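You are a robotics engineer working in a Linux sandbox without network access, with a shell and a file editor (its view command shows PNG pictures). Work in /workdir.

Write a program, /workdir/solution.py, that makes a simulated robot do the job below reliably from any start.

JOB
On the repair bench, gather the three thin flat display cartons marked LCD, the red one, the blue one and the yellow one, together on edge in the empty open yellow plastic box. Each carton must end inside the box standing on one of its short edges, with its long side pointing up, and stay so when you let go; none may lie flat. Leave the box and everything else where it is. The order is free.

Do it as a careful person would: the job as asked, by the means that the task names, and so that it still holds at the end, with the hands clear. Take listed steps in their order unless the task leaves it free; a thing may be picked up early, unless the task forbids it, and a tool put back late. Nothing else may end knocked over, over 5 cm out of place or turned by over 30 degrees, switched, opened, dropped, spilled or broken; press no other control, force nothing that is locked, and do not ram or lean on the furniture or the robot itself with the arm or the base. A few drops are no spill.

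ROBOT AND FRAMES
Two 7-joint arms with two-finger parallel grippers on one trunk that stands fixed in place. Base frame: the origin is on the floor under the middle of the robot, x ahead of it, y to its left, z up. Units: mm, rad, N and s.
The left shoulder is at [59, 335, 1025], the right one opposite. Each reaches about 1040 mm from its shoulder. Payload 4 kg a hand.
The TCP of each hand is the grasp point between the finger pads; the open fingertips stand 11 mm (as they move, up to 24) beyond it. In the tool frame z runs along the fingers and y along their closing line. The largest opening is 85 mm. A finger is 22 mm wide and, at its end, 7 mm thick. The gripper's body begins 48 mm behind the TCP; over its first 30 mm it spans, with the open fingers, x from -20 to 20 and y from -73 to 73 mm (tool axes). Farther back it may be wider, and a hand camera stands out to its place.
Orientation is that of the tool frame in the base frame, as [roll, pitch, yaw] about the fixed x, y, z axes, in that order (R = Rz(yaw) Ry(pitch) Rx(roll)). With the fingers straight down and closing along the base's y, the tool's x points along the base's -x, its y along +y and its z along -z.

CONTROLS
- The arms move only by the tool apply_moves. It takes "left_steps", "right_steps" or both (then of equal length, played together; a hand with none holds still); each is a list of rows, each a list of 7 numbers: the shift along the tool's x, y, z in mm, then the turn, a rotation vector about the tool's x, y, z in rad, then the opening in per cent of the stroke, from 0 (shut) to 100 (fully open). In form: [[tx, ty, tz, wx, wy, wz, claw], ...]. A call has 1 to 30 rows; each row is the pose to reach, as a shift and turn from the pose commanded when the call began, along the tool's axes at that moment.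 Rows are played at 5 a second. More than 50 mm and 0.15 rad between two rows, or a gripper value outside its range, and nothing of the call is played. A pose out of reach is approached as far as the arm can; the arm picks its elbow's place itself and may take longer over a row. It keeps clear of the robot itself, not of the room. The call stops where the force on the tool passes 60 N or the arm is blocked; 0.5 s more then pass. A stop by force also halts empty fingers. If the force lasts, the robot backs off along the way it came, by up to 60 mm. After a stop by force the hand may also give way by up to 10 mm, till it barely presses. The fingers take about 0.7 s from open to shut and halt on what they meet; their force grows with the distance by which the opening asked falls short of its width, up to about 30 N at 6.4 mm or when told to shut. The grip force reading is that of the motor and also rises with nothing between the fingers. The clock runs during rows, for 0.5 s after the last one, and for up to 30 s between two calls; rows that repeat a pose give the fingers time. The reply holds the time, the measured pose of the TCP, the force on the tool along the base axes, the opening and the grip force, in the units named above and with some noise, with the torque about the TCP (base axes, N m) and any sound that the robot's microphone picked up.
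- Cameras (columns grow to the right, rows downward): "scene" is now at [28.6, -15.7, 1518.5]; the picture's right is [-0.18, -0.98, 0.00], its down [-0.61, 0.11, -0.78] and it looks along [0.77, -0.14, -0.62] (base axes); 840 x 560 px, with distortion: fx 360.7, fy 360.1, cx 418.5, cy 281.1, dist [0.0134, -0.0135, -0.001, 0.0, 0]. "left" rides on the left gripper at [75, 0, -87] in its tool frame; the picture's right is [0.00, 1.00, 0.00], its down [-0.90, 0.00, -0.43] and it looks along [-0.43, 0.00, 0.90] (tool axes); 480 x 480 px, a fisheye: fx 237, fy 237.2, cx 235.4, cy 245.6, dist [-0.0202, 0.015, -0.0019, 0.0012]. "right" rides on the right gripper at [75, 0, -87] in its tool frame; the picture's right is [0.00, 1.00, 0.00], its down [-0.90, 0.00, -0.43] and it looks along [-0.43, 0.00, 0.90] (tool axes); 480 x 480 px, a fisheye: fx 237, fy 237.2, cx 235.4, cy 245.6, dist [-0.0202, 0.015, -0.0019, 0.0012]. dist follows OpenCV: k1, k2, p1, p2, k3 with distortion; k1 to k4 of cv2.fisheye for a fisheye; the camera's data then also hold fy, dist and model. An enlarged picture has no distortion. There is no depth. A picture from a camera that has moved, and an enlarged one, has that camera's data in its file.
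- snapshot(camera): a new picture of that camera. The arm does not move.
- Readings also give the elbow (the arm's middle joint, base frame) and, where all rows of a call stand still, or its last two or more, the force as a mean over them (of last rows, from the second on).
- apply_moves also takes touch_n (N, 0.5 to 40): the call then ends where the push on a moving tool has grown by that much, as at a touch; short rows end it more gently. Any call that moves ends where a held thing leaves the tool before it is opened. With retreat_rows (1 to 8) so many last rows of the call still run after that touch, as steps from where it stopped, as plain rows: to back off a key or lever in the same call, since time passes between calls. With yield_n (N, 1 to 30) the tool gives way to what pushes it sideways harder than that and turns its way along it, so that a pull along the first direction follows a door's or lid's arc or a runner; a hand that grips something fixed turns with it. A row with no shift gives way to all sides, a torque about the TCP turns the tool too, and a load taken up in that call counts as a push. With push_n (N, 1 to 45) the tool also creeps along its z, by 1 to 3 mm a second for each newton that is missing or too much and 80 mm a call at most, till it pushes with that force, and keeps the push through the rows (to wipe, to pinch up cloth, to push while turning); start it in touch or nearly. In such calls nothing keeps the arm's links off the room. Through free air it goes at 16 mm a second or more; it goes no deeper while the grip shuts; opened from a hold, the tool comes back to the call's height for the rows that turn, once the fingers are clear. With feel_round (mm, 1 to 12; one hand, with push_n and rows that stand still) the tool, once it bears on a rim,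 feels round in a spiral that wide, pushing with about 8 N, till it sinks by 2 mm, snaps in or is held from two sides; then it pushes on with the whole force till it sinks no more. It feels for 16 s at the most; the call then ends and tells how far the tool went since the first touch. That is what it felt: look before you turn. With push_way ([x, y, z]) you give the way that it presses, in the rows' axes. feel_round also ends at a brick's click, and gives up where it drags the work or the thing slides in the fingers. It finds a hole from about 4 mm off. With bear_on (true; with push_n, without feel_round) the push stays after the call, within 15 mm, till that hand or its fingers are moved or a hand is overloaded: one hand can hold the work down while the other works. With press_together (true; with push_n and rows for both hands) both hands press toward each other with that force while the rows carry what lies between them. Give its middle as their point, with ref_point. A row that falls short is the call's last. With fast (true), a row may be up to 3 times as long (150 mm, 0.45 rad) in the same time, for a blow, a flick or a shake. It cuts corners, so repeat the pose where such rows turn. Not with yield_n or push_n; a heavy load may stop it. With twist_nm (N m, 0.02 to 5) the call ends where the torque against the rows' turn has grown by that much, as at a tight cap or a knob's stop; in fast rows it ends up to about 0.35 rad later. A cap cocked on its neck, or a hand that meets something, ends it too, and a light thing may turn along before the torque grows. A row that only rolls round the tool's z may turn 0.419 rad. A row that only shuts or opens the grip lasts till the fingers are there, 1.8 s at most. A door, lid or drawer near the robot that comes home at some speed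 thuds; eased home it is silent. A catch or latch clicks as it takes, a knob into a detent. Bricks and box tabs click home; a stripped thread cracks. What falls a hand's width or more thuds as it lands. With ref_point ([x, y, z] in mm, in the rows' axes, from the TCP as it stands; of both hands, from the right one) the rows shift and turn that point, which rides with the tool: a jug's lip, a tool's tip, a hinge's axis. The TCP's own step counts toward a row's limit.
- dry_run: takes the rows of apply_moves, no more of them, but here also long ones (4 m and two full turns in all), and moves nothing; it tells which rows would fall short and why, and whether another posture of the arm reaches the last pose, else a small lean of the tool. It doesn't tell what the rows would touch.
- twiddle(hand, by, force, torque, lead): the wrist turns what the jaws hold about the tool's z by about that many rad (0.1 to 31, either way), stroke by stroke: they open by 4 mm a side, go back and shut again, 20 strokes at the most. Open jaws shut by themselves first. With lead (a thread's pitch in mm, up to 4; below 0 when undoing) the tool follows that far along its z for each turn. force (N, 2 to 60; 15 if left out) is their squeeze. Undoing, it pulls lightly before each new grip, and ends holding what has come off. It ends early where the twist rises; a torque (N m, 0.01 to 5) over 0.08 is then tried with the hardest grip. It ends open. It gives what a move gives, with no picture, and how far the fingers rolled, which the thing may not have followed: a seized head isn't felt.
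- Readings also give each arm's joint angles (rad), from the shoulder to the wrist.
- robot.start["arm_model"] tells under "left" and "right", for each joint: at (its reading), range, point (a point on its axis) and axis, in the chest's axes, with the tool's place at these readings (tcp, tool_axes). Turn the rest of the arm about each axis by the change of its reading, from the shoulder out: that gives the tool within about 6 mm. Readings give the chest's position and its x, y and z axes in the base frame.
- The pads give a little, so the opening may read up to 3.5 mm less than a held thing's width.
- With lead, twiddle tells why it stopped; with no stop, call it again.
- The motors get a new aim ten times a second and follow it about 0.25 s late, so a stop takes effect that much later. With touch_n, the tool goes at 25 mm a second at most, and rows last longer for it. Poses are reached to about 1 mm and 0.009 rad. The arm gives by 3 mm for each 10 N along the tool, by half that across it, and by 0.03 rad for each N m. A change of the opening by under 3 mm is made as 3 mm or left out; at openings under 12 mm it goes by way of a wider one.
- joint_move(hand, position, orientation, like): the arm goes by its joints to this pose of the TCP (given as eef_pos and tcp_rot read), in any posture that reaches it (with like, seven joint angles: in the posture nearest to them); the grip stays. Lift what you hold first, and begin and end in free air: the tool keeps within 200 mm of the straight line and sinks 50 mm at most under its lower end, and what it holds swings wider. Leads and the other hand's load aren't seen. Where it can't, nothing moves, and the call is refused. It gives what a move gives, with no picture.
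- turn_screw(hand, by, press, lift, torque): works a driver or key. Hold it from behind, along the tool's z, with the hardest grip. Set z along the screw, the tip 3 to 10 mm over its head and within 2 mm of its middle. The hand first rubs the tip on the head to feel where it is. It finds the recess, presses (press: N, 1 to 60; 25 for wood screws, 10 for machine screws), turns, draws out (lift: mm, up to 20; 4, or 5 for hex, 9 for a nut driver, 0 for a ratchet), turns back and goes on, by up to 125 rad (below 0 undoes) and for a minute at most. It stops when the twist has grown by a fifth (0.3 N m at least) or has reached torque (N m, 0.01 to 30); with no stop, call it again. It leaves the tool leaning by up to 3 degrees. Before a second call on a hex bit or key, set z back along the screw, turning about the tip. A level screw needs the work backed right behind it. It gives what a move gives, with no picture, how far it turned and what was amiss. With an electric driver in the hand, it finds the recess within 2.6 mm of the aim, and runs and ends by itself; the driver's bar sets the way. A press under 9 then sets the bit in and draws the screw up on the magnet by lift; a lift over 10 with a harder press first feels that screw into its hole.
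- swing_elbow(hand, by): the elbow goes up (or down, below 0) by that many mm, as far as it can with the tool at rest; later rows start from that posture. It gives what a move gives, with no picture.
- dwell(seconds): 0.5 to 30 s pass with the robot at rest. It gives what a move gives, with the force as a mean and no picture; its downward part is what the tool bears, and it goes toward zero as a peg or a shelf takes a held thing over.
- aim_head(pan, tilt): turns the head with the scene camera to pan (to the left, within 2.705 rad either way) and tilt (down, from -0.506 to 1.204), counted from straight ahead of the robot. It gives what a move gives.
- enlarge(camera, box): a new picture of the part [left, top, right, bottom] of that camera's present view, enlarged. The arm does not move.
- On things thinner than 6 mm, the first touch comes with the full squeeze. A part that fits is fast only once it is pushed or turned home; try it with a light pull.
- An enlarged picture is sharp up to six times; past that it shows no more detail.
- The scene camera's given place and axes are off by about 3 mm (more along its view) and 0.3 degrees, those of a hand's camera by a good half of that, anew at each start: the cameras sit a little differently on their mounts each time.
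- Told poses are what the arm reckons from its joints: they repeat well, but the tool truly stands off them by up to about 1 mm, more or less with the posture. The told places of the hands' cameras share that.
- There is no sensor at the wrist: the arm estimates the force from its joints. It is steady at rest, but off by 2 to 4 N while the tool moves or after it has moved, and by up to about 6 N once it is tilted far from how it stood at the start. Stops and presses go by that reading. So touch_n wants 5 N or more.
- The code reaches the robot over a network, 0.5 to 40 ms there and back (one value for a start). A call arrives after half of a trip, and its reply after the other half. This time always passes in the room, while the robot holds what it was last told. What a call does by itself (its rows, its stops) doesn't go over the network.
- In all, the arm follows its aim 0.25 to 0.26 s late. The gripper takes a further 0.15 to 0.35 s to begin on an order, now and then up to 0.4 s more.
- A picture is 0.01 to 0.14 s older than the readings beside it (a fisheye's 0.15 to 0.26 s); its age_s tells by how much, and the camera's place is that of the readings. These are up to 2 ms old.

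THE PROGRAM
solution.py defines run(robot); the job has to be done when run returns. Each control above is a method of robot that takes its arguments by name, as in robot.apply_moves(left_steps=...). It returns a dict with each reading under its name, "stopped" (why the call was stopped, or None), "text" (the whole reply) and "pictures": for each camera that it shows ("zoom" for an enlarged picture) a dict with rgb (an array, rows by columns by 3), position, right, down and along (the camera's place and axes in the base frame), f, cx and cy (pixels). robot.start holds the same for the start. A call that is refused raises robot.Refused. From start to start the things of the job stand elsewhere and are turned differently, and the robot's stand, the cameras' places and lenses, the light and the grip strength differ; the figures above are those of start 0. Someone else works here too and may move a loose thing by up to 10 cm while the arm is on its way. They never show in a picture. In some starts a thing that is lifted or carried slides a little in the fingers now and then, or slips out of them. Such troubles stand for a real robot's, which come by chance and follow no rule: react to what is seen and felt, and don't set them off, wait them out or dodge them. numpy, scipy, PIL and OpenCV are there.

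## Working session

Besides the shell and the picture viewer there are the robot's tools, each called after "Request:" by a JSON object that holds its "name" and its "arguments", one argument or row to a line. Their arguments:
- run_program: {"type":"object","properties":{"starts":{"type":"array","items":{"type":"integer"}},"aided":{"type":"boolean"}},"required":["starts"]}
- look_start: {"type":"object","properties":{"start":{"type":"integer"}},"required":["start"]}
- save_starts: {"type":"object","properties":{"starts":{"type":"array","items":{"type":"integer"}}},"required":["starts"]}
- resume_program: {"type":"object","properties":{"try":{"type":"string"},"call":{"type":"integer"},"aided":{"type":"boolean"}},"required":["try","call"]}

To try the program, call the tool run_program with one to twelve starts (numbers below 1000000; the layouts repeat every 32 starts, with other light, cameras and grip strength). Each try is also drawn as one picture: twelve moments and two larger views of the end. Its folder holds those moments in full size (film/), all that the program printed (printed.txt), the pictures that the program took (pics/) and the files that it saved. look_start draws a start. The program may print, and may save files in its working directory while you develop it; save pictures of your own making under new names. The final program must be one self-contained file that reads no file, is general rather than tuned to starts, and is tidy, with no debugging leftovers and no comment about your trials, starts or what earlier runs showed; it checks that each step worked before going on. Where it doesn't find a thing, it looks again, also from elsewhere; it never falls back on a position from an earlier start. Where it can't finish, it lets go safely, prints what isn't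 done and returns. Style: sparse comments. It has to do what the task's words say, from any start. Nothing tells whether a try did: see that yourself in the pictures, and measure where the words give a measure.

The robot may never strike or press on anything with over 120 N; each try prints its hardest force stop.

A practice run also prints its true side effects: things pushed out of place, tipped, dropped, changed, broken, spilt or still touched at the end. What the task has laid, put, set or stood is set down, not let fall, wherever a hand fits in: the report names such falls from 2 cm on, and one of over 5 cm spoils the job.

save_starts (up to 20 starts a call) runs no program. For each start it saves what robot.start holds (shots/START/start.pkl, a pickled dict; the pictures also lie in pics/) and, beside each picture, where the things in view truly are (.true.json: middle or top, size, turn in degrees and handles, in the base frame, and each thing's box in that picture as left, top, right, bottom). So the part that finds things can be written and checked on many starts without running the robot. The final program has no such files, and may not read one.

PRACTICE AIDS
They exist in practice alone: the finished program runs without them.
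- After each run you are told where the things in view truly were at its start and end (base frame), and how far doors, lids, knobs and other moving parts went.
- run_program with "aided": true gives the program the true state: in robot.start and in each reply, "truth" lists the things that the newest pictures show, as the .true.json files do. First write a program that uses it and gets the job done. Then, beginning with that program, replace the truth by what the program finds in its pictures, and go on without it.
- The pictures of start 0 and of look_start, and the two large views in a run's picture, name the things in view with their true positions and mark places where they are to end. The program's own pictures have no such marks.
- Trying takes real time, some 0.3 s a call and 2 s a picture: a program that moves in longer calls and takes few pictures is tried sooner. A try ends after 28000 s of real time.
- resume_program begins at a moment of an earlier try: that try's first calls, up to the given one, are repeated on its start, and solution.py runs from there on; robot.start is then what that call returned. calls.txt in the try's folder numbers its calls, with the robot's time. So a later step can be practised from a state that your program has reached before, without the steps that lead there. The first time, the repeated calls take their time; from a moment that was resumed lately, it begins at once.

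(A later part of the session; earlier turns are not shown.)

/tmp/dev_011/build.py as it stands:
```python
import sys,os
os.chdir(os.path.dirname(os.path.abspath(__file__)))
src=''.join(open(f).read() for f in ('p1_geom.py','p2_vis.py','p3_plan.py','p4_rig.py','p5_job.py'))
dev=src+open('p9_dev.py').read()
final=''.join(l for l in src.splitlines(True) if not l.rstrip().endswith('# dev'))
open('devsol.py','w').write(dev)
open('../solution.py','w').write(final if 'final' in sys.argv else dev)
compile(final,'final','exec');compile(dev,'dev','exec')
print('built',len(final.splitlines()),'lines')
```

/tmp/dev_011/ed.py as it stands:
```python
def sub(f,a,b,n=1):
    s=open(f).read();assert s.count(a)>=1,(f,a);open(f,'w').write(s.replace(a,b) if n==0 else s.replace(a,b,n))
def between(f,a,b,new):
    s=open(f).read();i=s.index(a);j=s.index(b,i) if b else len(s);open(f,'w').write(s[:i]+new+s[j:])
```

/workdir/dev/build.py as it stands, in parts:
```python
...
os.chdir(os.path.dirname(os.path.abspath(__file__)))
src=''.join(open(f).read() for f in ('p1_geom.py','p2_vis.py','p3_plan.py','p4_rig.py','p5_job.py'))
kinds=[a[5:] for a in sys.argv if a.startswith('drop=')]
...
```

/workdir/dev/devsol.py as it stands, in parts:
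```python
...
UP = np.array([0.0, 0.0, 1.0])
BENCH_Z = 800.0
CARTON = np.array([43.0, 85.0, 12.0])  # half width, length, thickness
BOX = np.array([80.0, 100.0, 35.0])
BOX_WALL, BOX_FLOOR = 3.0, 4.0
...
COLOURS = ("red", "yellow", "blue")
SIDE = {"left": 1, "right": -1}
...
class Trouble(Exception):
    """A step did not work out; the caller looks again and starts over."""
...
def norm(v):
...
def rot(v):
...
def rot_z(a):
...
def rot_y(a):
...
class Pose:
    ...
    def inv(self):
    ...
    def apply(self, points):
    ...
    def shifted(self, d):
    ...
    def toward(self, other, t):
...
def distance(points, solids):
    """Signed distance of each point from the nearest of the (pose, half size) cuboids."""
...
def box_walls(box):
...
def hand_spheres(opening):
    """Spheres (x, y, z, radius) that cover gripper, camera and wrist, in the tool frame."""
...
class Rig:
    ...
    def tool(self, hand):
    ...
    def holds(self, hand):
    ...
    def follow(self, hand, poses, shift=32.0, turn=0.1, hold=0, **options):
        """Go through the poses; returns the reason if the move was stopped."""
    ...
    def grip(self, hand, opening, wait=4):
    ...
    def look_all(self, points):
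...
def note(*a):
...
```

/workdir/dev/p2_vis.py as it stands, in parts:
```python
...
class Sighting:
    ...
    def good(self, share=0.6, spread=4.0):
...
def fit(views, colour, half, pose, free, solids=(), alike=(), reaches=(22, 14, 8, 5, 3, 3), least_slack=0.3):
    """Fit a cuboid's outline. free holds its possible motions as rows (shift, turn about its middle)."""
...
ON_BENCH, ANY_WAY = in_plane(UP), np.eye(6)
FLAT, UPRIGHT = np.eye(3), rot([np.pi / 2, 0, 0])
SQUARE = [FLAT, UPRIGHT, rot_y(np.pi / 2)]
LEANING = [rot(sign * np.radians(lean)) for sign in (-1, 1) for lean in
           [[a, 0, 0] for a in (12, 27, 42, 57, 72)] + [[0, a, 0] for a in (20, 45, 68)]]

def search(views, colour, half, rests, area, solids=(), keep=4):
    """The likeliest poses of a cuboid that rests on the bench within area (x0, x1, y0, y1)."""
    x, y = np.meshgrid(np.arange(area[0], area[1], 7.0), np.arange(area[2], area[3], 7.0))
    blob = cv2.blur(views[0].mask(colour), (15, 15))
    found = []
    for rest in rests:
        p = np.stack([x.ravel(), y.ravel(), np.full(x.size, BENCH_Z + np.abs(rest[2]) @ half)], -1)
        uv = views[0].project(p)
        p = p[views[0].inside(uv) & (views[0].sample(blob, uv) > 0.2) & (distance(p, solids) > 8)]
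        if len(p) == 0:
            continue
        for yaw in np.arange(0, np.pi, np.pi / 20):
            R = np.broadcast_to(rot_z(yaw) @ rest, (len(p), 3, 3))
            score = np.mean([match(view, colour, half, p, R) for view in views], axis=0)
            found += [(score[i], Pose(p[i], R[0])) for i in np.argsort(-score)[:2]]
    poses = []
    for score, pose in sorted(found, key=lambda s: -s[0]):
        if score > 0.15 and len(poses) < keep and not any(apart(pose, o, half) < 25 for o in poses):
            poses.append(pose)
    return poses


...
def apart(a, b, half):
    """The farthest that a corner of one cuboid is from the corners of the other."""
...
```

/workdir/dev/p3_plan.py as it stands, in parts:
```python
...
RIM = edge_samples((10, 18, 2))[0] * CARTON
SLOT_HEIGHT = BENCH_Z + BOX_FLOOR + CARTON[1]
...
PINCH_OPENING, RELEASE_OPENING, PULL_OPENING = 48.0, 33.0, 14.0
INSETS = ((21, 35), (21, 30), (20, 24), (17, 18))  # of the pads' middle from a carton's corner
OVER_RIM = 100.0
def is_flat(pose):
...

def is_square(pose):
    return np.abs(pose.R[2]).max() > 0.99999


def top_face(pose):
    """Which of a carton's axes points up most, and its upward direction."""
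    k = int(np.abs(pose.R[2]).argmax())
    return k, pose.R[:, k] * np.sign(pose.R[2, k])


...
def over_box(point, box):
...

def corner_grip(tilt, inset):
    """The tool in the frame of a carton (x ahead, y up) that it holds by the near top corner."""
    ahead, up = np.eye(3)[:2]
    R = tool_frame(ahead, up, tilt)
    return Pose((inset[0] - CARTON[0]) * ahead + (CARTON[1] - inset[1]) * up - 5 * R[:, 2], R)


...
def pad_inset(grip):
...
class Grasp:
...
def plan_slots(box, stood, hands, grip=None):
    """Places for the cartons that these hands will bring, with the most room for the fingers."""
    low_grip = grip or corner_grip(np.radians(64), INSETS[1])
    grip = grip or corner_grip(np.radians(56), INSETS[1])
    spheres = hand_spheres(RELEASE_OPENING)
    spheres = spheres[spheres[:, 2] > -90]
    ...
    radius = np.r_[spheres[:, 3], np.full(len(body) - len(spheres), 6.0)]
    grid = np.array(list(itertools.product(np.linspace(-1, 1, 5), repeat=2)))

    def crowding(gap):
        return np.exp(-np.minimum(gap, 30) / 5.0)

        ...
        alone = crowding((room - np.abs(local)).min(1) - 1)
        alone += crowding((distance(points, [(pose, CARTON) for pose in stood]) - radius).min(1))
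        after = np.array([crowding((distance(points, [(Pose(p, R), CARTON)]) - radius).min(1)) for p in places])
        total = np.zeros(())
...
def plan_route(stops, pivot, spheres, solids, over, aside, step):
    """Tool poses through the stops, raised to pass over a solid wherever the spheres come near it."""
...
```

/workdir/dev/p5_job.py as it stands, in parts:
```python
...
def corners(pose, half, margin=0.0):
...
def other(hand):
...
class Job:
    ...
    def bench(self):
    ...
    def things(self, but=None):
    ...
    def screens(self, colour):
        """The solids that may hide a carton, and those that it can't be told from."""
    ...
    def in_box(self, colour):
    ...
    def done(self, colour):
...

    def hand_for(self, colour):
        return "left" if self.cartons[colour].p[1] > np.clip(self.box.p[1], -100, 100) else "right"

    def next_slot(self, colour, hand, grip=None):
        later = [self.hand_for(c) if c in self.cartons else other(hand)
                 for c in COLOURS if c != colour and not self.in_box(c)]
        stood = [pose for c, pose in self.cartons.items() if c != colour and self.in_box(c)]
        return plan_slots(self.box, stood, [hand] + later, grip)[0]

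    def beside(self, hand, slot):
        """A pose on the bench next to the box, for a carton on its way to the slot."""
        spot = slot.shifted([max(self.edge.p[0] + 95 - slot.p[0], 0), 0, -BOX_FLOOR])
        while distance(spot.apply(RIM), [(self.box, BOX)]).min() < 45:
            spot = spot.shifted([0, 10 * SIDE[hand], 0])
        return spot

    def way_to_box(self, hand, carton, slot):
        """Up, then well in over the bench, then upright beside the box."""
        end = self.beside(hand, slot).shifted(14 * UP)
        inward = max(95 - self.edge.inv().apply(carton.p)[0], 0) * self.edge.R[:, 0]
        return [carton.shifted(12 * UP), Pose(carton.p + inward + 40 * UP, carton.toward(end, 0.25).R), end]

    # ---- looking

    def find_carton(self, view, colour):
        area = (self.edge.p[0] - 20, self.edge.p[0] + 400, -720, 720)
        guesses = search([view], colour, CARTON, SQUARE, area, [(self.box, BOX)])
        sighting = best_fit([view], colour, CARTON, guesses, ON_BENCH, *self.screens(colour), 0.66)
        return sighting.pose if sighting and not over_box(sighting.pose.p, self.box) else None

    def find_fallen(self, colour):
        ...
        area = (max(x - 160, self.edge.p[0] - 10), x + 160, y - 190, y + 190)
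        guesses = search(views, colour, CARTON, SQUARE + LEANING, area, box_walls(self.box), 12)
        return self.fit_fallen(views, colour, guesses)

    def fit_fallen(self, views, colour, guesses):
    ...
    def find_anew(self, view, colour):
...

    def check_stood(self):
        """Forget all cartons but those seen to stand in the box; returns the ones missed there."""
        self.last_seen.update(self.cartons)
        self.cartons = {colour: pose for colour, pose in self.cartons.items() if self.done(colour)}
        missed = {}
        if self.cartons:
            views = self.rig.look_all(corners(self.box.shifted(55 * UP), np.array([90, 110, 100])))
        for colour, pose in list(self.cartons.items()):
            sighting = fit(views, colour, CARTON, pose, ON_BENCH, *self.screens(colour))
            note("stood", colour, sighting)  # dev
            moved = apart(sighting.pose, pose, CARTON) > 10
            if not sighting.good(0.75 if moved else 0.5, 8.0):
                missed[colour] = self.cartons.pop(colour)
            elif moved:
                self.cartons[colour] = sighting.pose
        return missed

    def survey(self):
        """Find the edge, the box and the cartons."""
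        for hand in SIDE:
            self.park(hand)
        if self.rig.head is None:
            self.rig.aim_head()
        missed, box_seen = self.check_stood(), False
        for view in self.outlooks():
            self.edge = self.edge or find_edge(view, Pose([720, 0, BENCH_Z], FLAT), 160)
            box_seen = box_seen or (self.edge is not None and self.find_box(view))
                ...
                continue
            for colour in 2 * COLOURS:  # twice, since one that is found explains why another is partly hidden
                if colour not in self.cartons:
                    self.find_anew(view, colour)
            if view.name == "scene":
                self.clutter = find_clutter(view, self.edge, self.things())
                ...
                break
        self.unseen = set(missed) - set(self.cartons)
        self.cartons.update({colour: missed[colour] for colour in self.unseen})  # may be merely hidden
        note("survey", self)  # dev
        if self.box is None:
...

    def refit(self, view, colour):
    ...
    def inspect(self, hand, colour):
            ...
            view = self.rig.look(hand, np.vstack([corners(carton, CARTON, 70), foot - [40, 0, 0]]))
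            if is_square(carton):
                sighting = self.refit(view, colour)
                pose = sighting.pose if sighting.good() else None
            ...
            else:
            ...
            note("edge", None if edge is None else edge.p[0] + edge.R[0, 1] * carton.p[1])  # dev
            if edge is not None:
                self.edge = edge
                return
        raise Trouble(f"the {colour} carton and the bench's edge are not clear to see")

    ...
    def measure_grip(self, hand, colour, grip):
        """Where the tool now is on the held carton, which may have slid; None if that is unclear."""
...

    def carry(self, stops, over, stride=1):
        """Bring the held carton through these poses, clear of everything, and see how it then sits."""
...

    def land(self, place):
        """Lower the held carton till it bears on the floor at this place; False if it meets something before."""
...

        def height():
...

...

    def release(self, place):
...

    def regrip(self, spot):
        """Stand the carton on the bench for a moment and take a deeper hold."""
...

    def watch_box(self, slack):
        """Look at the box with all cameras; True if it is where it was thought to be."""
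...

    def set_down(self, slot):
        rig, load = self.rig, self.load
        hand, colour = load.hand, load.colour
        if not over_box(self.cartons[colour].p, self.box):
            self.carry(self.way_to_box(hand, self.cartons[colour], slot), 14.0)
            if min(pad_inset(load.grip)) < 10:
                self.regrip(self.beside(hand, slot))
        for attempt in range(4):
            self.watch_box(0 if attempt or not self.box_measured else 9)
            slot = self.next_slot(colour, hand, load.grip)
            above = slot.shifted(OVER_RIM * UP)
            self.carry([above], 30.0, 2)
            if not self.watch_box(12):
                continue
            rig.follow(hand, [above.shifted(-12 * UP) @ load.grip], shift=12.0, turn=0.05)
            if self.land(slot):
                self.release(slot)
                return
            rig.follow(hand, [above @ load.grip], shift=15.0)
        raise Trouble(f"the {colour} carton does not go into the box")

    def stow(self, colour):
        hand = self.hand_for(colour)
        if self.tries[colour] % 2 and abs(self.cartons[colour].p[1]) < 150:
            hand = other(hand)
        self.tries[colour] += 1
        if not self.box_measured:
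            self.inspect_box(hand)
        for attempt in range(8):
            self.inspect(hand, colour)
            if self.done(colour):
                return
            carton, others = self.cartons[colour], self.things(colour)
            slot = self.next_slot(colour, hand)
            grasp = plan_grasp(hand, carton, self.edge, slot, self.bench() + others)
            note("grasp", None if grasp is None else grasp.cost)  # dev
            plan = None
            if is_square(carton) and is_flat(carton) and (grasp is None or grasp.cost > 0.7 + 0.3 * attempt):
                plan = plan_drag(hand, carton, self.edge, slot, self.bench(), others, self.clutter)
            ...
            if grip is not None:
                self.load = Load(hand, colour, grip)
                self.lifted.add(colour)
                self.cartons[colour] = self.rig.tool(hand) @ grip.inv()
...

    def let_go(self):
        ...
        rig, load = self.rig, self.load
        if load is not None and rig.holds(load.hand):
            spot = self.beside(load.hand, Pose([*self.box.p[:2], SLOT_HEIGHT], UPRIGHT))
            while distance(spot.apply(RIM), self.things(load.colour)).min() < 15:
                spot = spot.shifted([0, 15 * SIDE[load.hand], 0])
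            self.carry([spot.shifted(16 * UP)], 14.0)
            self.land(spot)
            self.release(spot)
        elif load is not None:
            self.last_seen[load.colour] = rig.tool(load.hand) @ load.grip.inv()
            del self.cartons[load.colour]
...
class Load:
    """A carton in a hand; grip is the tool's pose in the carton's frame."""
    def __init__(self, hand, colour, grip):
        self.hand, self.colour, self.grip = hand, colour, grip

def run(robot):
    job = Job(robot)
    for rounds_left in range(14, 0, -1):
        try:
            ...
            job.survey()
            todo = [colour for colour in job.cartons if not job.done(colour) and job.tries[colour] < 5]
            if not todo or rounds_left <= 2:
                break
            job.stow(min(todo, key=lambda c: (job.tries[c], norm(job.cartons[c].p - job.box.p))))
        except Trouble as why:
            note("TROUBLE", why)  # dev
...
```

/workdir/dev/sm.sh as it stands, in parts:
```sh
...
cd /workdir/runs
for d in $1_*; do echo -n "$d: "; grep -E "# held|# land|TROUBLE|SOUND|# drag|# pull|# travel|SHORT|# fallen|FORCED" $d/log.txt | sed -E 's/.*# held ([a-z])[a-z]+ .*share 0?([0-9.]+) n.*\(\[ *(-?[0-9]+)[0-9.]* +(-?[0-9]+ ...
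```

```bash
cd /workdir/dev; python3 - <<'E'
from ed import *
f='p2_vis.py'
between(f,"LEANING = ","\n\ndef search(",'''LEANING = ([rot([sign * a, 0, 0]) for sign in (-1, 1) for a in np.radians([12, 27, 42, 57, 72])]
           + [rot_y(sign * a) for sign in (-1, 1) for a in np.radians([20, 45, 68])]
           + [rot_y(sign * a) @ UPRIGHT for sign in (-1, 1) for a in np.radians([18, 38, 58, 74])])
''')
f='p3_plan.py'
sub(f,'''        alone += crowding((distance(points, [(pose, CARTON) for pose in stood]) - radius).min(1))
''','''        alone += crowding((distance(points, there) - radius).min(1))
        alone += crowding(distance(places[:, None] + RIM @ R.T, there).min(1) + 5)
''')
sub(f,'''    grid = np.array(list(itertools.product(np.linspace(-1, 1, 5), repeat=2)))
''','''    grid = np.array(list(itertools.product(np.linspace(-1, 1, 5), repeat=2)))
    there = [(pose, CARTON) for pose in stood]
''')
sub(f,'''def corner_grip(''','''def stood_up(pose, height):
    """A nearly upright carton's pose made quite upright, at this height."""
    return Pose([*pose.p[:2], height], rot_z(np.arctan2(pose.R[1, 0], pose.R[0, 0])) @ UPRIGHT)


def corner_grip(''')
f='p5_job.py'
between(f,"    def next_slot(","    # ---- looking",'''    def next_slot(self, colour, hand, grip=None):
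        later = [self.hand_for(c) if c in self.cartons else other(hand)
                 for c in COLOURS if c != colour and not self.in_box(c)]
        stood = [pose for c, pose in self.cartons.items() if c != colour and self.in_box(c)]
        slot = plan_slots(self.box, stood, [hand] + later, grip)[0]
        if distance(slot.apply(RIM), [(pose, CARTON) for pose in stood]).min() < 5:
            raise Trouble(f"the box has no room for the {colour} carton")
        return slot

    def beside(self, hand, slot, colour=None):
        """A pose on the bench next to the box, well away from the edge, and free if a colour is given."""
        spot = slot.shifted([max(self.edge.p[0] + 140 - slot.p[0], 0), 0, -BOX_FLOOR])
        while (distance(spot.apply(RIM), [(self.box, BOX)]).min() < 45
               or colour and distance(spot.apply(RIM), self.things(colour)).min() < 20):
            spot = spot.shifted([0, 10 * SIDE[hand], 0])
        return spot

    def way_to_box(self, hand, carton, slot):
        """Up, then well in over the bench, then upright beside the box."""
        end = self.beside(hand, slot).shifted(14 * UP)
        if not is_flat(carton):
            return [carton.shifted(14 * UP), end]
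        inward = max(110 - self.edge.inv().apply(carton.p)[0], 0) * self.edge.R[:, 0]
        return [carton.shifted(12 * UP), Pose(carton.p + inward + 40 * UP, carton.toward(end, 0.25).R), end]

''')
sub(f,'''box_walls(self.box), 12)
        return self.fit_fallen(views, colour, guesses)''','''box_walls(self.box), 12)
        return self.fit_fallen(views, colour, [self.last_seen[colour]] + guesses)''')
between(f,"    def check_stood(","    def survey(",'''    def check_stood(self):
        """Forget all cartons but those seen to stand in the box."""
        self.last_seen.update(self.cartons)
        self.cartons = {colour: pose for colour, pose in self.cartons.items() if self.done(colour)}
        if self.cartons:
            views = self.rig.look_all(corners(self.box.shifted(55 * UP), np.array([90, 110, 100])))
        for colour, pose in list(self.cartons.items()):
            sighting = fit(views, colour, CARTON, pose, ON_BENCH, *self.screens(colour))
            note("stood", colour, sighting)  # dev
            moved = apart(sighting.pose, pose, CARTON) > 10
            if not sighting.good(0.75 if moved else 0.5, 8.0):
                del self.cartons[colour]
            elif moved:
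                self.cartons[colour] = sighting.pose

''')
sub(f,"        missed, box_seen = self.check_stood(), False\n","        self.check_stood()\n        box_seen = False\n")
between(f,"        self.unseen = set(missed)","        note(\"survey\"",'''        # a carton that was last over the box may lie hidden in it, and must be kept clear of
        self.unseen = {c for c, pose in self.last_seen.items() if c not in self.cartons and over_box(pose.p, self.box)}
        self.cartons.update({colour: self.last_seen[colour] for colour in self.unseen})
''')
sub(f,'''            for colour in 2 * COLOURS:  # twice, since one that is found explains why another is partly hidden
                if colour not in self.cartons:
                    self.find_anew(view, colour)
''','''            known = -1
            while known < len(self.cartons):  # one that is found may explain why another is partly hidden
                known = len(self.cartons)
                for colour in COLOURS:
                    if colour not in self.cartons:
                        self.find_anew(view, colour)
''')
sub(f,'''            if is_square(carton):
                sighting = self.refit(view, colour)''','''            if lies_flat(carton):
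                sighting = self.refit(view, colour)''')
sub(f,"if is_square(carton) and is_flat(carton) and (grasp","if lies_flat(carton) and (grasp")
between('p3_plan.py',"def is_square(","def top_face(",'''def lies_flat(pose):
    return abs(pose.R[2, 2]) > 0.99999 and pose.p[2] < BENCH_Z + CARTON[2] + 1


''')
between(f,"    def carry(","    def land(",'''    def check_hold(self):
        """See how the carton now sits in the fingers."""
        rig, load = self.rig, self.load
        if not rig.holds(load.hand):
            raise Trouble(f"the {load.colour} carton has slipped out")
        load.grip = self.measure_grip(load.hand, load.colour, load.grip) or load.grip
        self.cartons[load.colour] = rig.tool(load.hand) @ load.grip.inv()

    def carry(self, stops, over, stride=1):
        """Bring the held carton through these poses, passing over whatever is in the way."""
        rig, load = self.rig, self.load
        held = load.grip.inv()
        spheres = np.vstack([hand_spheres(24.0), np.column_stack([held.apply(RIM), np.zeros(len(RIM))])])
        tools = [rig.tool(load.hand)] + [stop @ load.grip for stop in stops]
        solids = [(pose, CARTON) for colour, pose in self.cartons.items() if colour != load.colour]
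        way = plan_route(tools, held.p, spheres, solids + [(self.box, BOX)] + self.bench(), over, 8.0, 17.0)
        stopped = rig.follow(load.hand, way[:1] + way[:0:-stride][::-1], shift=25.0 * stride, turn=0.06 * stride, hold=1)
        self.check_hold()
        if stopped:
            raise Trouble(f"the {load.colour} carton did not get through ({stopped})")

''')
between(f,"    def regrip(","    def watch_box(",'''    def stand_aside(self):
        """Stand the held carton on the bench, where it is if there is room; returns its pose."""
        load = self.load
        carton = self.cartons[load.colour]
        spot = stood_up(carton, SLOT_HEIGHT - BOX_FLOOR)
        if (carton.R[2, 1] < 0.8 or over_box(spot.p, self.box) or self.edge.inv().apply(spot.p)[0] < 70
                or distance(spot.apply(RIM), self.things(load.colour)).min() < 15):
            spot = self.beside(load.hand, Pose([*self.box.p[:2], SLOT_HEIGHT], UPRIGHT), load.colour)
            self.carry([spot.shifted(30 * UP)], 25.0)
        self.rig.follow(load.hand, [spot.shifted(np.clip(self.cartons[load.colour].p[2] - spot.p[2], 8, 20) * UP) @ load.grip],
                        shift=15.0, turn=0.05)
        if not self.land(spot):
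            self.check_hold()
            raise Trouble(f"the {load.colour} carton does not come down on the bench")
        return spot

    def regrip(self):
        """Stand the carton on the bench for a moment and take a deeper hold."""
        rig, load = self.rig, self.load
        spot = self.stand_aside()
        rig.grip(load.hand, RELEASE_OPENING, 7)
        load.grip = corner_grip(np.radians(60), INSETS[0])
        rig.follow(load.hand, [spot @ load.grip], shift=5.0, turn=0.04)
        rig.grip(load.hand, 0.0, 6)
        self.check_hold()

''')
between(f,"    def set_down(","    def stow(",'''    def set_down(self, slot):
        rig, load = self.rig, self.load
        hand, colour = load.hand, load.colour
        if not over_box(self.cartons[colour].p, self.box):
            self.carry(self.way_to_box(hand, self.cartons[colour], slot), 14.0)
        for attempt in range(6):
            carton = self.cartons[colour]
            if not over_box(carton.p, self.box):
                if min(pad_inset(load.grip)) < 8:
                    self.regrip()
                    continue
                if carton.p[2] < SLOT_HEIGHT + OVER_RIM - 12:
                    self.carry([stood_up(carton, SLOT_HEIGHT + OVER_RIM)], 30.0, 2)
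                    if min(pad_inset(load.grip)) < 8:
                        continue
            self.watch_box(0 if attempt or not self.box_measured else 9)
            slot = self.next_slot(colour, hand, load.grip)
            self.carry([slot.shifted(OVER_RIM * UP)], 30.0, 2)
            if not self.watch_box(12):
                continue
            if self.cartons[colour].p[2] > SLOT_HEIGHT + OVER_RIM + 15:
                rig.follow(hand, [slot.shifted(OVER_RIM * UP) @ load.grip], shift=5.0, turn=0.04, touch_n=7.0)
            else:
                rig.follow(hand, [slot.shifted((OVER_RIM - 12) * UP) @ load.grip], shift=12.0, turn=0.05)
            if self.land(slot):
                self.release(slot)
                return
            rig.follow(hand, [rig.tool(hand).shifted(25 * UP)], shift=15.0, hold=1)
            self.check_hold()
            load.blocked += 1
            if load.blocked > 1:
                break
        raise Trouble(f"the {colour} carton does not go into the box")

''')
sub(f,"self.hand, self.colour, self.grip = hand, colour, grip","self.hand, self.colour, self.grip, self.blocked = hand, colour, grip, 0")
between(f,"        if load is not None and rig.holds(load.hand):\n            spot","        for hand in SIDE:\n            tool = rig.tool(hand)\n            if tool.p[2] < 1040",'''        if load is not None and rig.holds(load.hand):
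            self.check_hold()
            self.release(self.stand_aside())
        elif load is not None:
            last = rig.tool(load.hand) @ load.grip.inv()
            self.last_seen[load.colour] = stood_up(last, SLOT_HEIGHT)
            del self.cartons[load.colour]
            self.load = None
''')
sub(f,'''                self.load = Load(hand, colour, grip)
''','''                self.load, self.tries[colour] = Load(hand, colour, grip), 0
''')
sub(f,'''            job.stow(min(todo, key=lambda c: (job.tries[c], norm(job.cartons[c].p - job.box.p))))
''','''            job.stow(min(todo, key=job.urgency))
''')
sub(f,'''    def hand_for(self''','''    def urgency(self, colour):
        """What has fallen in the box comes first, then what stands in the way, then what is near the box."""
        carton = self.cartons[colour]
        return (not over_box(carton.p, self.box), self.tries[colour], lies_flat(carton), norm(carton.p - self.box.p))

    def hand_for(self''')
sub(f,"job.tries[colour] < 5]","job.tries[colour] < 4]")
sub(f,"range(14, 0, -1)","range(18, 0, -1)")
E
grep -n "is_square" *.py; python3 build.py; sed -n '/def land/,/def stand_aside/p' p5_job.py
```

```text
devsol.py:559:def is_square(pose):
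devsol.py:1157:            if is_square(carton):
devsol.py:1386:            if is_square(carton) and is_flat(carton) and (grasp is None or grasp.cost > 0.7 + 0.3 * attempt):
built 1483 lines
    def land(self, place):
        """Lower the held carton till it bears on the floor at this place; False if it meets something before."""
        rig, load = self.rig, self.load
        tool = place @ load.grip

        def height():
            return rig.tool(load.hand).p[2] - tool.p[2]

        for attempt in range(2):
            if height() > 22 and rig.holds(load.hand):
                rig.follow(load.hand, [tool.shifted(12 * UP)], shift=5.0, touch_n=7.0 + 3 * attempt)
        if height() < 22:
            for depth in (9, 18):
                if rig.holds(load.hand) and (rig.follow(load.hand, [tool.shifted(-depth * UP)], shift=1.5, touch_n=5.0)
                                             or height() > 3 - depth):
                    break
        note("land", height())  # dev
        if not rig.holds(load.hand):
            raise Trouble(f"the {load.colour} carton has slipped out")
        return height() < 22

    def release(self, place):
        rig, load = self.rig, self.load
        rig.grip(load.hand, RELEASE_OPENING, 7)
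        self.cartons[load.colour], self.load = place, None
        tool = rig.tool(load.hand)
        rig.move(load.hand, [backed(tool, grip_depth(load.grip) + 10)], shift=8.0)
        rig.move(load.hand, [backed(tool, 115).shifted(45 * UP)])

    def stand_aside(self):
```

```bash
cd /workdir/dev; python3 - <<'E'
from ed import *
f='p5_job.py'
between(f,"    def land(","    def release(",'''    def land(self, place):
        """Lower the held carton till it bears on the floor at this place; False if it meets something before."""
        rig, load = self.rig, self.load

        def height():
            return rig.tool(load.hand).p[2] - (place @ load.grip).p[2]

        def lower(to, **options):
            stopped = rig.follow(load.hand, [place.shifted(to * UP) @ load.grip], **options)
            if not rig.holds(load.hand) or height() > 22:
                self.check_hold()
            return stopped or height() > to + 3

        for force in (7.0, 9.0):
            if height() > 22:
                lower(12, shift=5.0, touch_n=force)
        if height() <= 22 and not lower(-9, shift=1.5, touch_n=5.0):
            lower(-18, shift=1.5, touch_n=5.0)
        note("land", height())  # dev
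        return height() <= 22

''')
between(f,"    def stand_aside(","    def watch_box(",'''    def stand_aside(self):
        """Lower the held carton onto the bench, where it is if there is room; False if it meets something."""
        load = self.load
        carton = self.cartons[load.colour]
        spot = stood_up(carton, SLOT_HEIGHT - BOX_FLOOR)
        if (carton.R[2, 1] < 0.8 or over_box(spot.p, self.box) or self.edge.inv().apply(spot.p)[0] < 70
                or distance(spot.apply(RIM), self.things(load.colour)).min() < 15):
            spot = self.beside(load.hand, Pose([*self.box.p[:2], SLOT_HEIGHT], UPRIGHT), load.colour)
            self.carry([spot.shifted(30 * UP)], 25.0)
        hover = np.clip(self.cartons[load.colour].p[2] - spot.p[2], 8, 30)
        self.rig.follow(load.hand, [spot.shifted(hover * UP) @ load.grip], shift=15.0, turn=0.05)
        landed = self.land(spot)
        self.cartons[load.colour] = spot
        return landed

    def regrip(self):
        """Stand the carton on the bench for a moment and take a deeper hold."""
        rig, load = self.rig, self.load
        if not self.stand_aside():
            raise Trouble(f"the {load.colour} carton does not come down on the bench")
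        rig.grip(load.hand, RELEASE_OPENING, 7)
        load.grip = corner_grip(np.radians(60), INSETS[0])
        rig.follow(load.hand, [self.cartons[load.colour] @ load.grip], shift=5.0, turn=0.04)
        rig.grip(load.hand, 0.0, 6)
        self.check_hold()

''')
between(f,"            self.check_hold()\n            self.release(self.stand_aside())","        for hand in SIDE:\n            tool = rig.tool(hand)\n            if tool.p[2] < 1040",'''            self.check_hold()
            self.stand_aside()
            self.release(self.cartons[load.colour])
        elif load is not None:
            self.cartons[load.colour] = stood_up(rig.tool(load.hand) @ load.grip.inv(), SLOT_HEIGHT)
            self.load, self.box_measured = None, False
            self.tries[load.colour] = 0
''')
sub(f,"self.load, self.tries[colour] = Load(hand, colour, grip), 0","self.load = Load(hand, colour, grip)")
sub(f,'''            if edge is not None:
                self.edge = edge
                return
''','''            self.edge = edge or self.edge
            if edge is not None or not lies_flat(found) or norm(found.p - foot) > 230:
                return
''')
sub(f,'''            load.blocked += 1
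            if load.blocked > 1:
                break
''','''            if blocked:
                break
            blocked = True
''')
sub(f,'''        for attempt in range(6):
            carton = self.cartons[colour]
            if not over_box''','''        blocked = False
        for attempt in range(6):
            carton = self.cartons[colour]
            if not over_box''')
sub(f,"self.hand, self.colour, self.grip, self.blocked = hand, colour, grip, 0","self.hand, self.colour, self.grip = hand, colour, grip")
E
python3 build.py; sed -i 's/TROUBLE|SOUND/TROUBLE|left the tool|SOUND/; s/s\/.\*SOUND\/S\/;/s\/.*p(\\[[^]]*\\]).*left the tool.*\/OUT\\1\/; s\/.*SOUND\/S\/;/' sm.sh; ./sm.sh 012 | grep start19 | cut -c1-300
```

```text
built 1484 lines
012_start19: D r.85[-28,60,63] r.94[-31,60,69] r.83[-31,62,70] L-1.98 D b.96[-27,56,55] b.88[-28,58,57] FORCED B 1 0.33 TROUBLE the blue carton did not get through (forced) b.96[-23,98,58] L0.38 Fb(up1,0,.86) D y.93[-29,54,55] OUT[754.9 183.4 948.1] TROUBLE the yellow carton did not get through (sto
```

Request:
{"name": "run_program", "arguments": {
  "starts": [0,2,3,8,9,19,20,22,32,34,40,54],
  "aided": true
}}

```text
start 0: the program ran to its end; ended at 284 s after 192 calls; force stops 0; side effects: none; picture: runs/013_start0/film.png
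truly, at the start (base frame, mm): display carton middle [827.0, 148.0, 812.0], turned -111.0 degrees; dead cell box top [854.0, -45.0, 804.0], turned 71.0 degrees; display carton middle [904.0, -350.0, 812.0], turned 66.0 degrees; display carton middle [886.0, 446.0, 812.0], turned -19.0 degrees; used-battery box middle [854.0, -45.0, 835.0], turned 71.0 degrees
truly, at the end (base frame, mm): display carton middle [869.0, -49.0, 889.0], turned 163.0 degrees; dead cell box top [854.0, -45.0, 804.0], turned 71.0 degrees; display carton middle [806.0, -74.0, 889.0], turned -18.0 degrees; display carton middle [833.0, 10.0, 889.0], turned -17.0 degrees
truly, parts that move: tool drawer slides from 0 (shut) to 340 (open) mm: 0 at the start, 0 to 0 on the way, 0 at the end; left cupboard door turns from 0 (shut) to 100 (open) degrees: 0 at the start, 0 to 0 on the way, 0 at the end; tare key slides from 0 (shut) to 2 (open) mm: -0 at the start, -0 to -0 on the way, -0 at the end; multimeter dial turns from 0 (shut) to 60 (open) degrees: 0 at the start, 0 to 0 on the way, 0 at the end; display drawer slides from 0 (shut) to 340 (open) mm: 0 at the start, 0 to 0 on the way, 0 at the end
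All three cartons stand in the box.
calls 192 real 727 s

start 2: the program ran to its end; ended at 524 s after 448 calls; force stops 0; side effects: none; picture: runs/013_start2/film.png
truly, at the start (base frame, mm): display carton middle [789.0, 157.0, 812.0], turned -97.0 degrees; dead cell box top [864.0, -77.0, 804.0], turned -115.0 degrees; display carton middle [806.0, -421.0, 812.0], turned 30.0 degrees; display carton middle [856.0, 328.0, 812.0], turned 19.0 degrees
truly, at the end (base frame, mm): display carton middle [879.0, -85.0, 889.0], turned 155.0 degrees; dead cell box top [864.0, -77.0, 804.0], turned -115.0 degrees; display carton middle [811.0, -102.0, 889.0], turned -25.0 degrees; display carton middle [852.0, -20.0, 889.0], turned -24.0 degrees
truly, parts that move: tool drawer slides from 0 (shut) to 340 (open) mm: 0 at the start, 0 to 0 on the way, 0 at the end; tare key slides from 0 (shut) to 2 (open) mm: -0 at the start, -0 to -0 on the way, -0 at the end; right cupboard door turns from 0 (shut) to 100 (open) degrees: 0 at the start, 0 to 0 on the way, 0 at the end; display drawer slides from 0 (shut) to 340 (open) mm: 0 at the start, 0 to 0 on the way, 0 at the end
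Looking again: the blue carton does not go into the box.
Looking again: the blue carton does not go into the box.
All three cartons stand in the box.
calls 448 real 1468 s

start 3: the program ran to its end; ended at 297 s after 193 calls; force stops 0; side effects: none; picture: runs/013_start3/film.png
truly, at the start (base frame, mm): display carton middle [900.0, 182.0, 812.0], turned 168.0 degrees; dead cell box top [848.0, -93.0, 804.0], turned 96.0 degrees; display carton middle [775.0, -421.0, 812.0], turned 92.0 degrees; display carton middle [873.0, 415.0, 812.0], turned 105.0 degrees
truly, at the end (base frame, mm): display carton middle [866.0, -89.0, 889.0], turned -176.0 degrees; dead cell box top [848.0, -93.0, 804.0], turned 96.0 degrees; display carton middle [818.0, -141.0, 889.0], turned -173.0 degrees; display carton middle [807.0, -51.0, 889.0], turned -173.0 degrees
truly, parts that move: tool drawer slides from 0 (shut) to 340 (open) mm: 0 at the start, 0 to 0 on the way, 0 at the end; tare key slides from 0 (shut) to 2 (open) mm: -0 at the start, -0 to -0 on the way, -0 at the end; left cupboard door turns from 0 (shut) to 100 (open) degrees: 0 at the start, 0 to 0 on the way, 0 at the end; multimeter dial turns from 0 (shut) to 60 (open) degrees: 0 at the start, 0 to 0 on the way, 0 at the end; display drawer slides from 0 (shut) to 340 (open) mm: 0 at the start, 0 to 0 on the way, 0 at the end
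All three cartons stand in the box.
calls 193 real 658 s

start 8: the program ran to its end; ended at 411 s after 252 calls; force stops 0; side effects: none; picture: runs/013_start8/film.png
truly, at the start (base frame, mm): display carton middle [806.0, 173.0, 812.0], turned -87.0 degrees; dead cell box top [834.0, -68.0, 804.0], turned -23.0 degrees; display carton middle [882.0, -401.0, 812.0], turned -128.0 degrees; display carton middle [872.0, 343.0, 812.0], turned 84.0 degrees; used-battery box middle [834.0, -68.0, 835.0], turned -23.0 degrees
truly, at the end (base frame, mm): display carton middle [843.0, -71.0, 889.0], turned 159.0 degrees; dead cell box top [834.0, -68.0, 804.0], turned -23.0 degrees; display carton middle [796.0, -120.0, 889.0], turned 159.0 degrees; display carton middle [847.0, -1.0, 889.0], turned -21.0 degrees
truly, parts that move: tool drawer slides from 0 (shut) to 340 (open) mm: 0 at the start, 0 to 0 on the way, 0 at the end; tare key slides from 0 (shut) to 2 (open) mm: -0 at the start, -0 to -0 on the way, -0 at the end; right cupboard door turns from 0 (shut) to 100 (open) degrees: 0 at the start, 0 to 0 on the way, 0 at the end; left cupboard door turns from 0 (shut) to 100 (open) degrees: 0 at the start, 0 to 0 on the way, 0 at the end; display drawer slides from 0 (shut) to 340 (open) mm: 0 at the start, 0 to 0 on the way, 0 at the end
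Looking again: the blue carton has slipped out.
All three cartons stand in the box.
calls 252 real 1011 s

start 9: the program ran to its end; ended at 326 s after 226 calls; force stops 0; side effects: none; picture: runs/013_start9/film.png
truly, at the start (base frame, mm): display carton middle [849.0, 116.0, 812.0], turned 100.0 degrees; dead cell box top [806.0, -60.0, 804.0], turned -2.0 degrees; display carton middle [830.0, -320.0, 812.0], turned 50.0 degrees; display carton middle [843.0, 353.0, 812.0], turned -68.0 degrees; used-battery box middle [806.0, -60.0, 835.0], turned -2.0 degrees
truly, at the end (base frame, mm): display carton middle [812.0, -61.0, 889.0], turned 176.0 degrees; dead cell box top [806.0, -60.0, 804.0], turned -2.0 degrees; display carton middle [789.0, -122.0, 889.0], turned -3.0 degrees; display carton middle [791.0, 4.0, 889.0], turned -3.0 degrees
truly, parts that move: tool drawer slides from 0 (shut) to 340 (open) mm: 0 at the start, 0 to 0 on the way, 0 at the end; left cupboard door turns from 0 (shut) to 100 (open) degrees: 0 at the start, 0 to 0 on the way, 0 at the end; tare key slides from 0 (shut) to 2 (open) mm: -0 at the start, -0 to -0 on the way, -0 at the end; right cupboard door turns from 0 (shut) to 100 (open) degrees: 0 at the start, 0 to 0 on the way, 0 at the end; multimeter dial turns from 0 (shut) to 60 (open) degrees: 0 at the start, 0 to 0 on the way, 0 at the end; display drawer slides from 0 (shut) to 340 (open) mm: 0 at the start, 0 to 0 on the way, 0 at the end
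Looking again: the red carton has slipped out.
All three cartons stand in the box.
calls 226 real 817 s

start 19: the program ran to its end; ended at 319 s after 211 calls; force stops 0; side effects: none; picture: runs/013_start19/film.png
truly, at the start (base frame, mm): display carton middle [885.0, 246.0, 812.0], turned -87.0 degrees; dead cell box top [820.0, -52.0, 804.0], turned -158.0 degrees; display carton middle [853.0, -435.0, 812.0], turned -117.0 degrees; display carton middle [834.0, 392.0, 812.0], turned -64.0 degrees
truly, at the end (base frame, mm): display carton middle [830.0, -46.0, 889.0], turned 17.0 degrees; dead cell box top [820.0, -52.0, 804.0], turned -158.0 degrees; display carton middle [831.0, -115.0, 889.0], turned -159.0 degrees; display carton middle [780.0, 4.0, 889.0], turned 21.0 degrees
truly, parts that move: tool drawer slides from 0 (shut) to 340 (open) mm: 0 at the start, 0 to 0 on the way, 0 at the end; multimeter dial turns from 0 (shut) to 60 (open) degrees: 0 at the start, 0 to 0 on the way, 0 at the end; display drawer slides from 0 (shut) to 340 (open) mm: 0 at the start, 0 to 0 on the way, 0 at the end; tare key slides from 0 (shut) to 2 (open) mm: -0 at the start, -0 to -0 on the way, -0 at the end; right cupboard door turns from 0 (shut) to 100 (open) degrees: 0 at the start, 0 to 0 on the way, 0 at the end; left cupboard door turns from 0 (shut) to 100 (open) degrees: 0 at the start, 0 to 0 on the way, 0 at the end
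All three cartons stand in the box.
calls 211 real 742 s

start 20: the program ran to its end; ended at 362 s after 249 calls; force stops 0; side effects: none; picture: runs/013_start20/film.png
truly, at the start (base frame, mm): display carton middle [830.0, 150.0, 812.0], turned -90.0 degrees; dead cell box top [828.0, -25.0, 804.0], turned -176.0 degrees; display carton middle [779.0, -290.0, 812.0], turned -63.0 degrees; display carton middle [852.0, 421.0, 812.0], turned -123.0 degrees
truly, at the end (base frame, mm): display carton middle [838.0, -24.0, 889.0], turned 3.0 degrees; dead cell box top [828.0, -25.0, 804.0], turned -176.0 degrees; display carton middle [818.0, -91.0, 889.0], turned 3.0 degrees; display carton middle [808.0, 41.0, 889.0], turned -177.0 degrees
truly, parts that move: tool drawer slides from 0 (shut) to 340 (open) mm: 0 at the start, 0 to 0 on the way, 0 at the end; tare key slides from 0 (shut) to 2 (open) mm: -0 at the start, -0 to -0 on the way, -0 at the end; left cupboard door turns from 0 (shut) to 100 (open) degrees: 0 at the start, 0 to 0 on the way, 0 at the end; multimeter dial turns from 0 (shut) to 60 (open) degrees: 0 at the start, 0 to 0 on the way, 0 at the end; display drawer slides from 0 (shut) to 340 (open) mm: 0 at the start, 0 to 0 on the way, 0 at the end
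Looking again: the red carton has slipped out.
All three cartons stand in the box.
calls 249 real 947 s

start 22: the program ran to its end; ended at 304 s after 205 calls; force stops 0; side effects: none; picture: runs/013_start22/film.png
truly, at the start (base frame, mm): display carton middle [914.0, 188.0, 812.0], turned -180.0 degrees; dead cell box top [902.0, -29.0, 804.0], turned 85.0 degrees; display carton middle [924.0, -276.0, 812.0], turned 129.0 degrees; display carton middle [882.0, 419.0, 812.0], turned -71.0 degrees
truly, at the end (base frame, mm): display carton middle [921.0, -28.0, 889.0], turned 177.0 degrees; dead cell box top [902.0, -29.0, 804.0], turned 85.0 degrees; display carton middle [863.0, -70.0, 889.0], turned 176.0 degrees; display carton middle [870.0, 19.0, 889.0], turned -3.0 degrees
truly, parts that move: tool drawer slides from 0 (shut) to 340 (open) mm: 0 at the start, 0 to 0 on the way, 0 at the end; tare key slides from 0 (shut) to 2 (open) mm: -0 at the start, -0 to -0 on the way, -0 at the end; left cupboard door turns from 0 (shut) to 100 (open) degrees: 0 at the start, 0 to 0 on the way, 0 at the end; right cupboard door turns from 0 (shut) to 100 (open) degrees: 0 at the start, 0 to 0 on the way, 0 at the end; multimeter dial turns from 0 (shut) to 60 (open) degrees: 0 at the start, 0 to 0 on the way, 0 at the end; display drawer slides from 0 (shut) to 340 (open) mm: 0 at the start, 0 to 0 on the way, 0 at the end
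All three cartons stand in the box.
calls 205 real 701 s

start 32: the program ran to its end; ended at 582 s after 599 calls; force stops 0; side effects: none; picture: runs/013_start32/film.png
truly, at the start (base frame, mm): display carton middle [827.0, 148.0, 812.0], turned -111.0 degrees; dead cell box top [854.0, -45.0, 804.0], turned 71.0 degrees; display carton middle [904.0, -350.0, 812.0], turned 66.0 degrees; display carton middle [886.0, 446.0, 812.0], turned -19.0 degrees
truly, at the end (base frame, mm): display carton middle [869.0, -50.0, 889.0], turned 162.0 degrees; dead cell box top [854.0, -45.0, 804.0], turned 71.0 degrees; display carton middle [886.0, -233.0, 885.0], turned 0.0 degrees; display carton middle [834.0, 10.0, 889.0], turned -18.0 degrees
truly, parts that move: tool drawer slides from 0 (shut) to 340 (open) mm: 0 at the start, 0 to 0 on the way, 0 at the end; left cupboard door turns from 0 (shut) to 100 (open) degrees: 0 at the start, 0 to 0 on the way, 0 at the end; tare key slides from 0 (shut) to 2 (open) mm: -0 at the start, -0 to -0 on the way, -0 at the end; multimeter dial turns from 0 (shut) to 60 (open) degrees: 0 at the start, 0 to 0 on the way, 0 at the end; display drawer slides from 0 (shut) to 340 (open) mm: 0 at the start, 0 to 0 on the way, 0 at the end
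Looking again: the blue carton does not go into the box.
Looking again: the blue carton does not go into the box.
Looking again: the blue carton does not go into the box.
Looking again: the blue carton does not go into the box.
Not seen standing in the box: blue.
calls 599 real 1735 s

start 34: the program ran to its end; ended at 387 s after 242 calls; force stops 0; side effects: none; picture: runs/013_start34/film.png
truly, at the start (base frame, mm): display carton middle [789.0, 157.0, 812.0], turned -97.0 degrees; dead cell box top [864.0, -77.0, 804.0], turned -115.0 degrees; display carton middle [806.0, -421.0, 812.0], turned 30.0 degrees; display carton middle [856.0, 328.0, 812.0], turned 19.0 degrees
truly, at the end (base frame, mm): display carton middle [877.0, -83.0, 889.0], turned 156.0 degrees; dead cell box top [864.0, -77.0, 804.0], turned -115.0 degrees; display carton middle [810.0, -100.0, 889.0], turned -24.0 degrees; display carton middle [851.0, -21.0, 889.0], turned -25.0 degrees
truly, parts that move: tool drawer slides from 0 (shut) to 340 (open) mm: 0 at the start, 0 to 0 on the way, 0 at the end; tare key slides from 0 (shut) to 2 (open) mm: -0 at the start, -0 to -0 on the way, -0 at the end; right cupboard door turns from 0 (shut) to 100 (open) degrees: 0 at the start, 0 to 0 on the way, 0 at the end; left cupboard door turns from 0 (shut) to 100 (open) degrees: 0 at the start, 0 to 0 on the way, 0 at the end; display drawer slides from 0 (shut) to 340 (open) mm: 0 at the start, 0 to 0 on the way, 0 at the end
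Looking again: the yellow carton has slipped out.
All three cartons stand in the box.
calls 242 real 952 s

start 40: the program ran to its end; ended at 313 s after 204 calls; force stops 0; side effects: none; picture: runs/013_start40/film.png
truly, at the start (base frame, mm): display carton middle [806.0, 173.0, 812.0], turned -87.0 degrees; dead cell box top [834.0, -68.0, 804.0], turned -23.0 degrees; display carton middle [882.0, -401.0, 812.0], turned -128.0 degrees; display carton middle [872.0, 343.0, 812.0], turned 84.0 degrees
truly, at the end (base frame, mm): display carton middle [843.0, -73.0, 889.0], turned -21.0 degrees; dead cell box top [834.0, -68.0, 804.0], turned -23.0 degrees; display carton middle [792.0, -122.0, 889.0], turned 159.0 degrees; display carton middle [845.0, -2.0, 889.0], turned -24.0 degrees
truly, parts that move: tool drawer slides from 0 (shut) to 340 (open) mm: 0 at the start, 0 to 0 on the way, 0 at the end; tare key slides from 0 (shut) to 2 (open) mm: -0 at the start, -0 to -0 on the way, -0 at the end; left cupboard door turns from 0 (shut) to 100 (open) degrees: 0 at the start, 0 to 0 on the way, 0 at the end; display drawer slides from 0 (shut) to 340 (open) mm: 0 at the start, 0 to 0 on the way, 0 at the end
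All three cartons stand in the box.
calls 204 real 744 s

start 54: the program ran to its end; ended at 288 s after 192 calls; force stops 0; side effects: none; picture: runs/013_start54/film.png
truly, at the start (base frame, mm): display carton middle [914.0, 188.0, 812.0], turned 180.0 degrees; dead cell box top [902.0, -29.0, 804.0], turned 85.0 degrees; display carton middle [924.0, -276.0, 812.0], turned 129.0 degrees; display carton middle [882.0, 419.0, 812.0], turned -71.0 degrees
truly, at the end (base frame, mm): display carton middle [919.0, -30.0, 889.0], turned 177.0 degrees; dead cell box top [902.0, -29.0, 804.0], turned 85.0 degrees; display carton middle [859.0, -76.0, 889.0], turned 176.0 degrees; display carton middle [872.0, 18.0, 889.0], turned -4.0 degrees
truly, parts that move: tool drawer slides from 0 (shut) to 340 (open) mm: 0 at the start, 0 to 0 on the way, 0 at the end; left cupboard door turns from 0 (shut) to 100 (open) degrees: 0 at the start, 0 to 0 on the way, 0 at the end; multimeter dial turns from 0 (shut) to 60 (open) degrees: 0 at the start, 0 to 0 on the way, 0 at the end; display drawer slides from 0 (shut) to 340 (open) mm: 0 at the start, 0 to 0 on the way, 0 at the end
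All three cartons stand in the box.
calls 192 real 723 s
```

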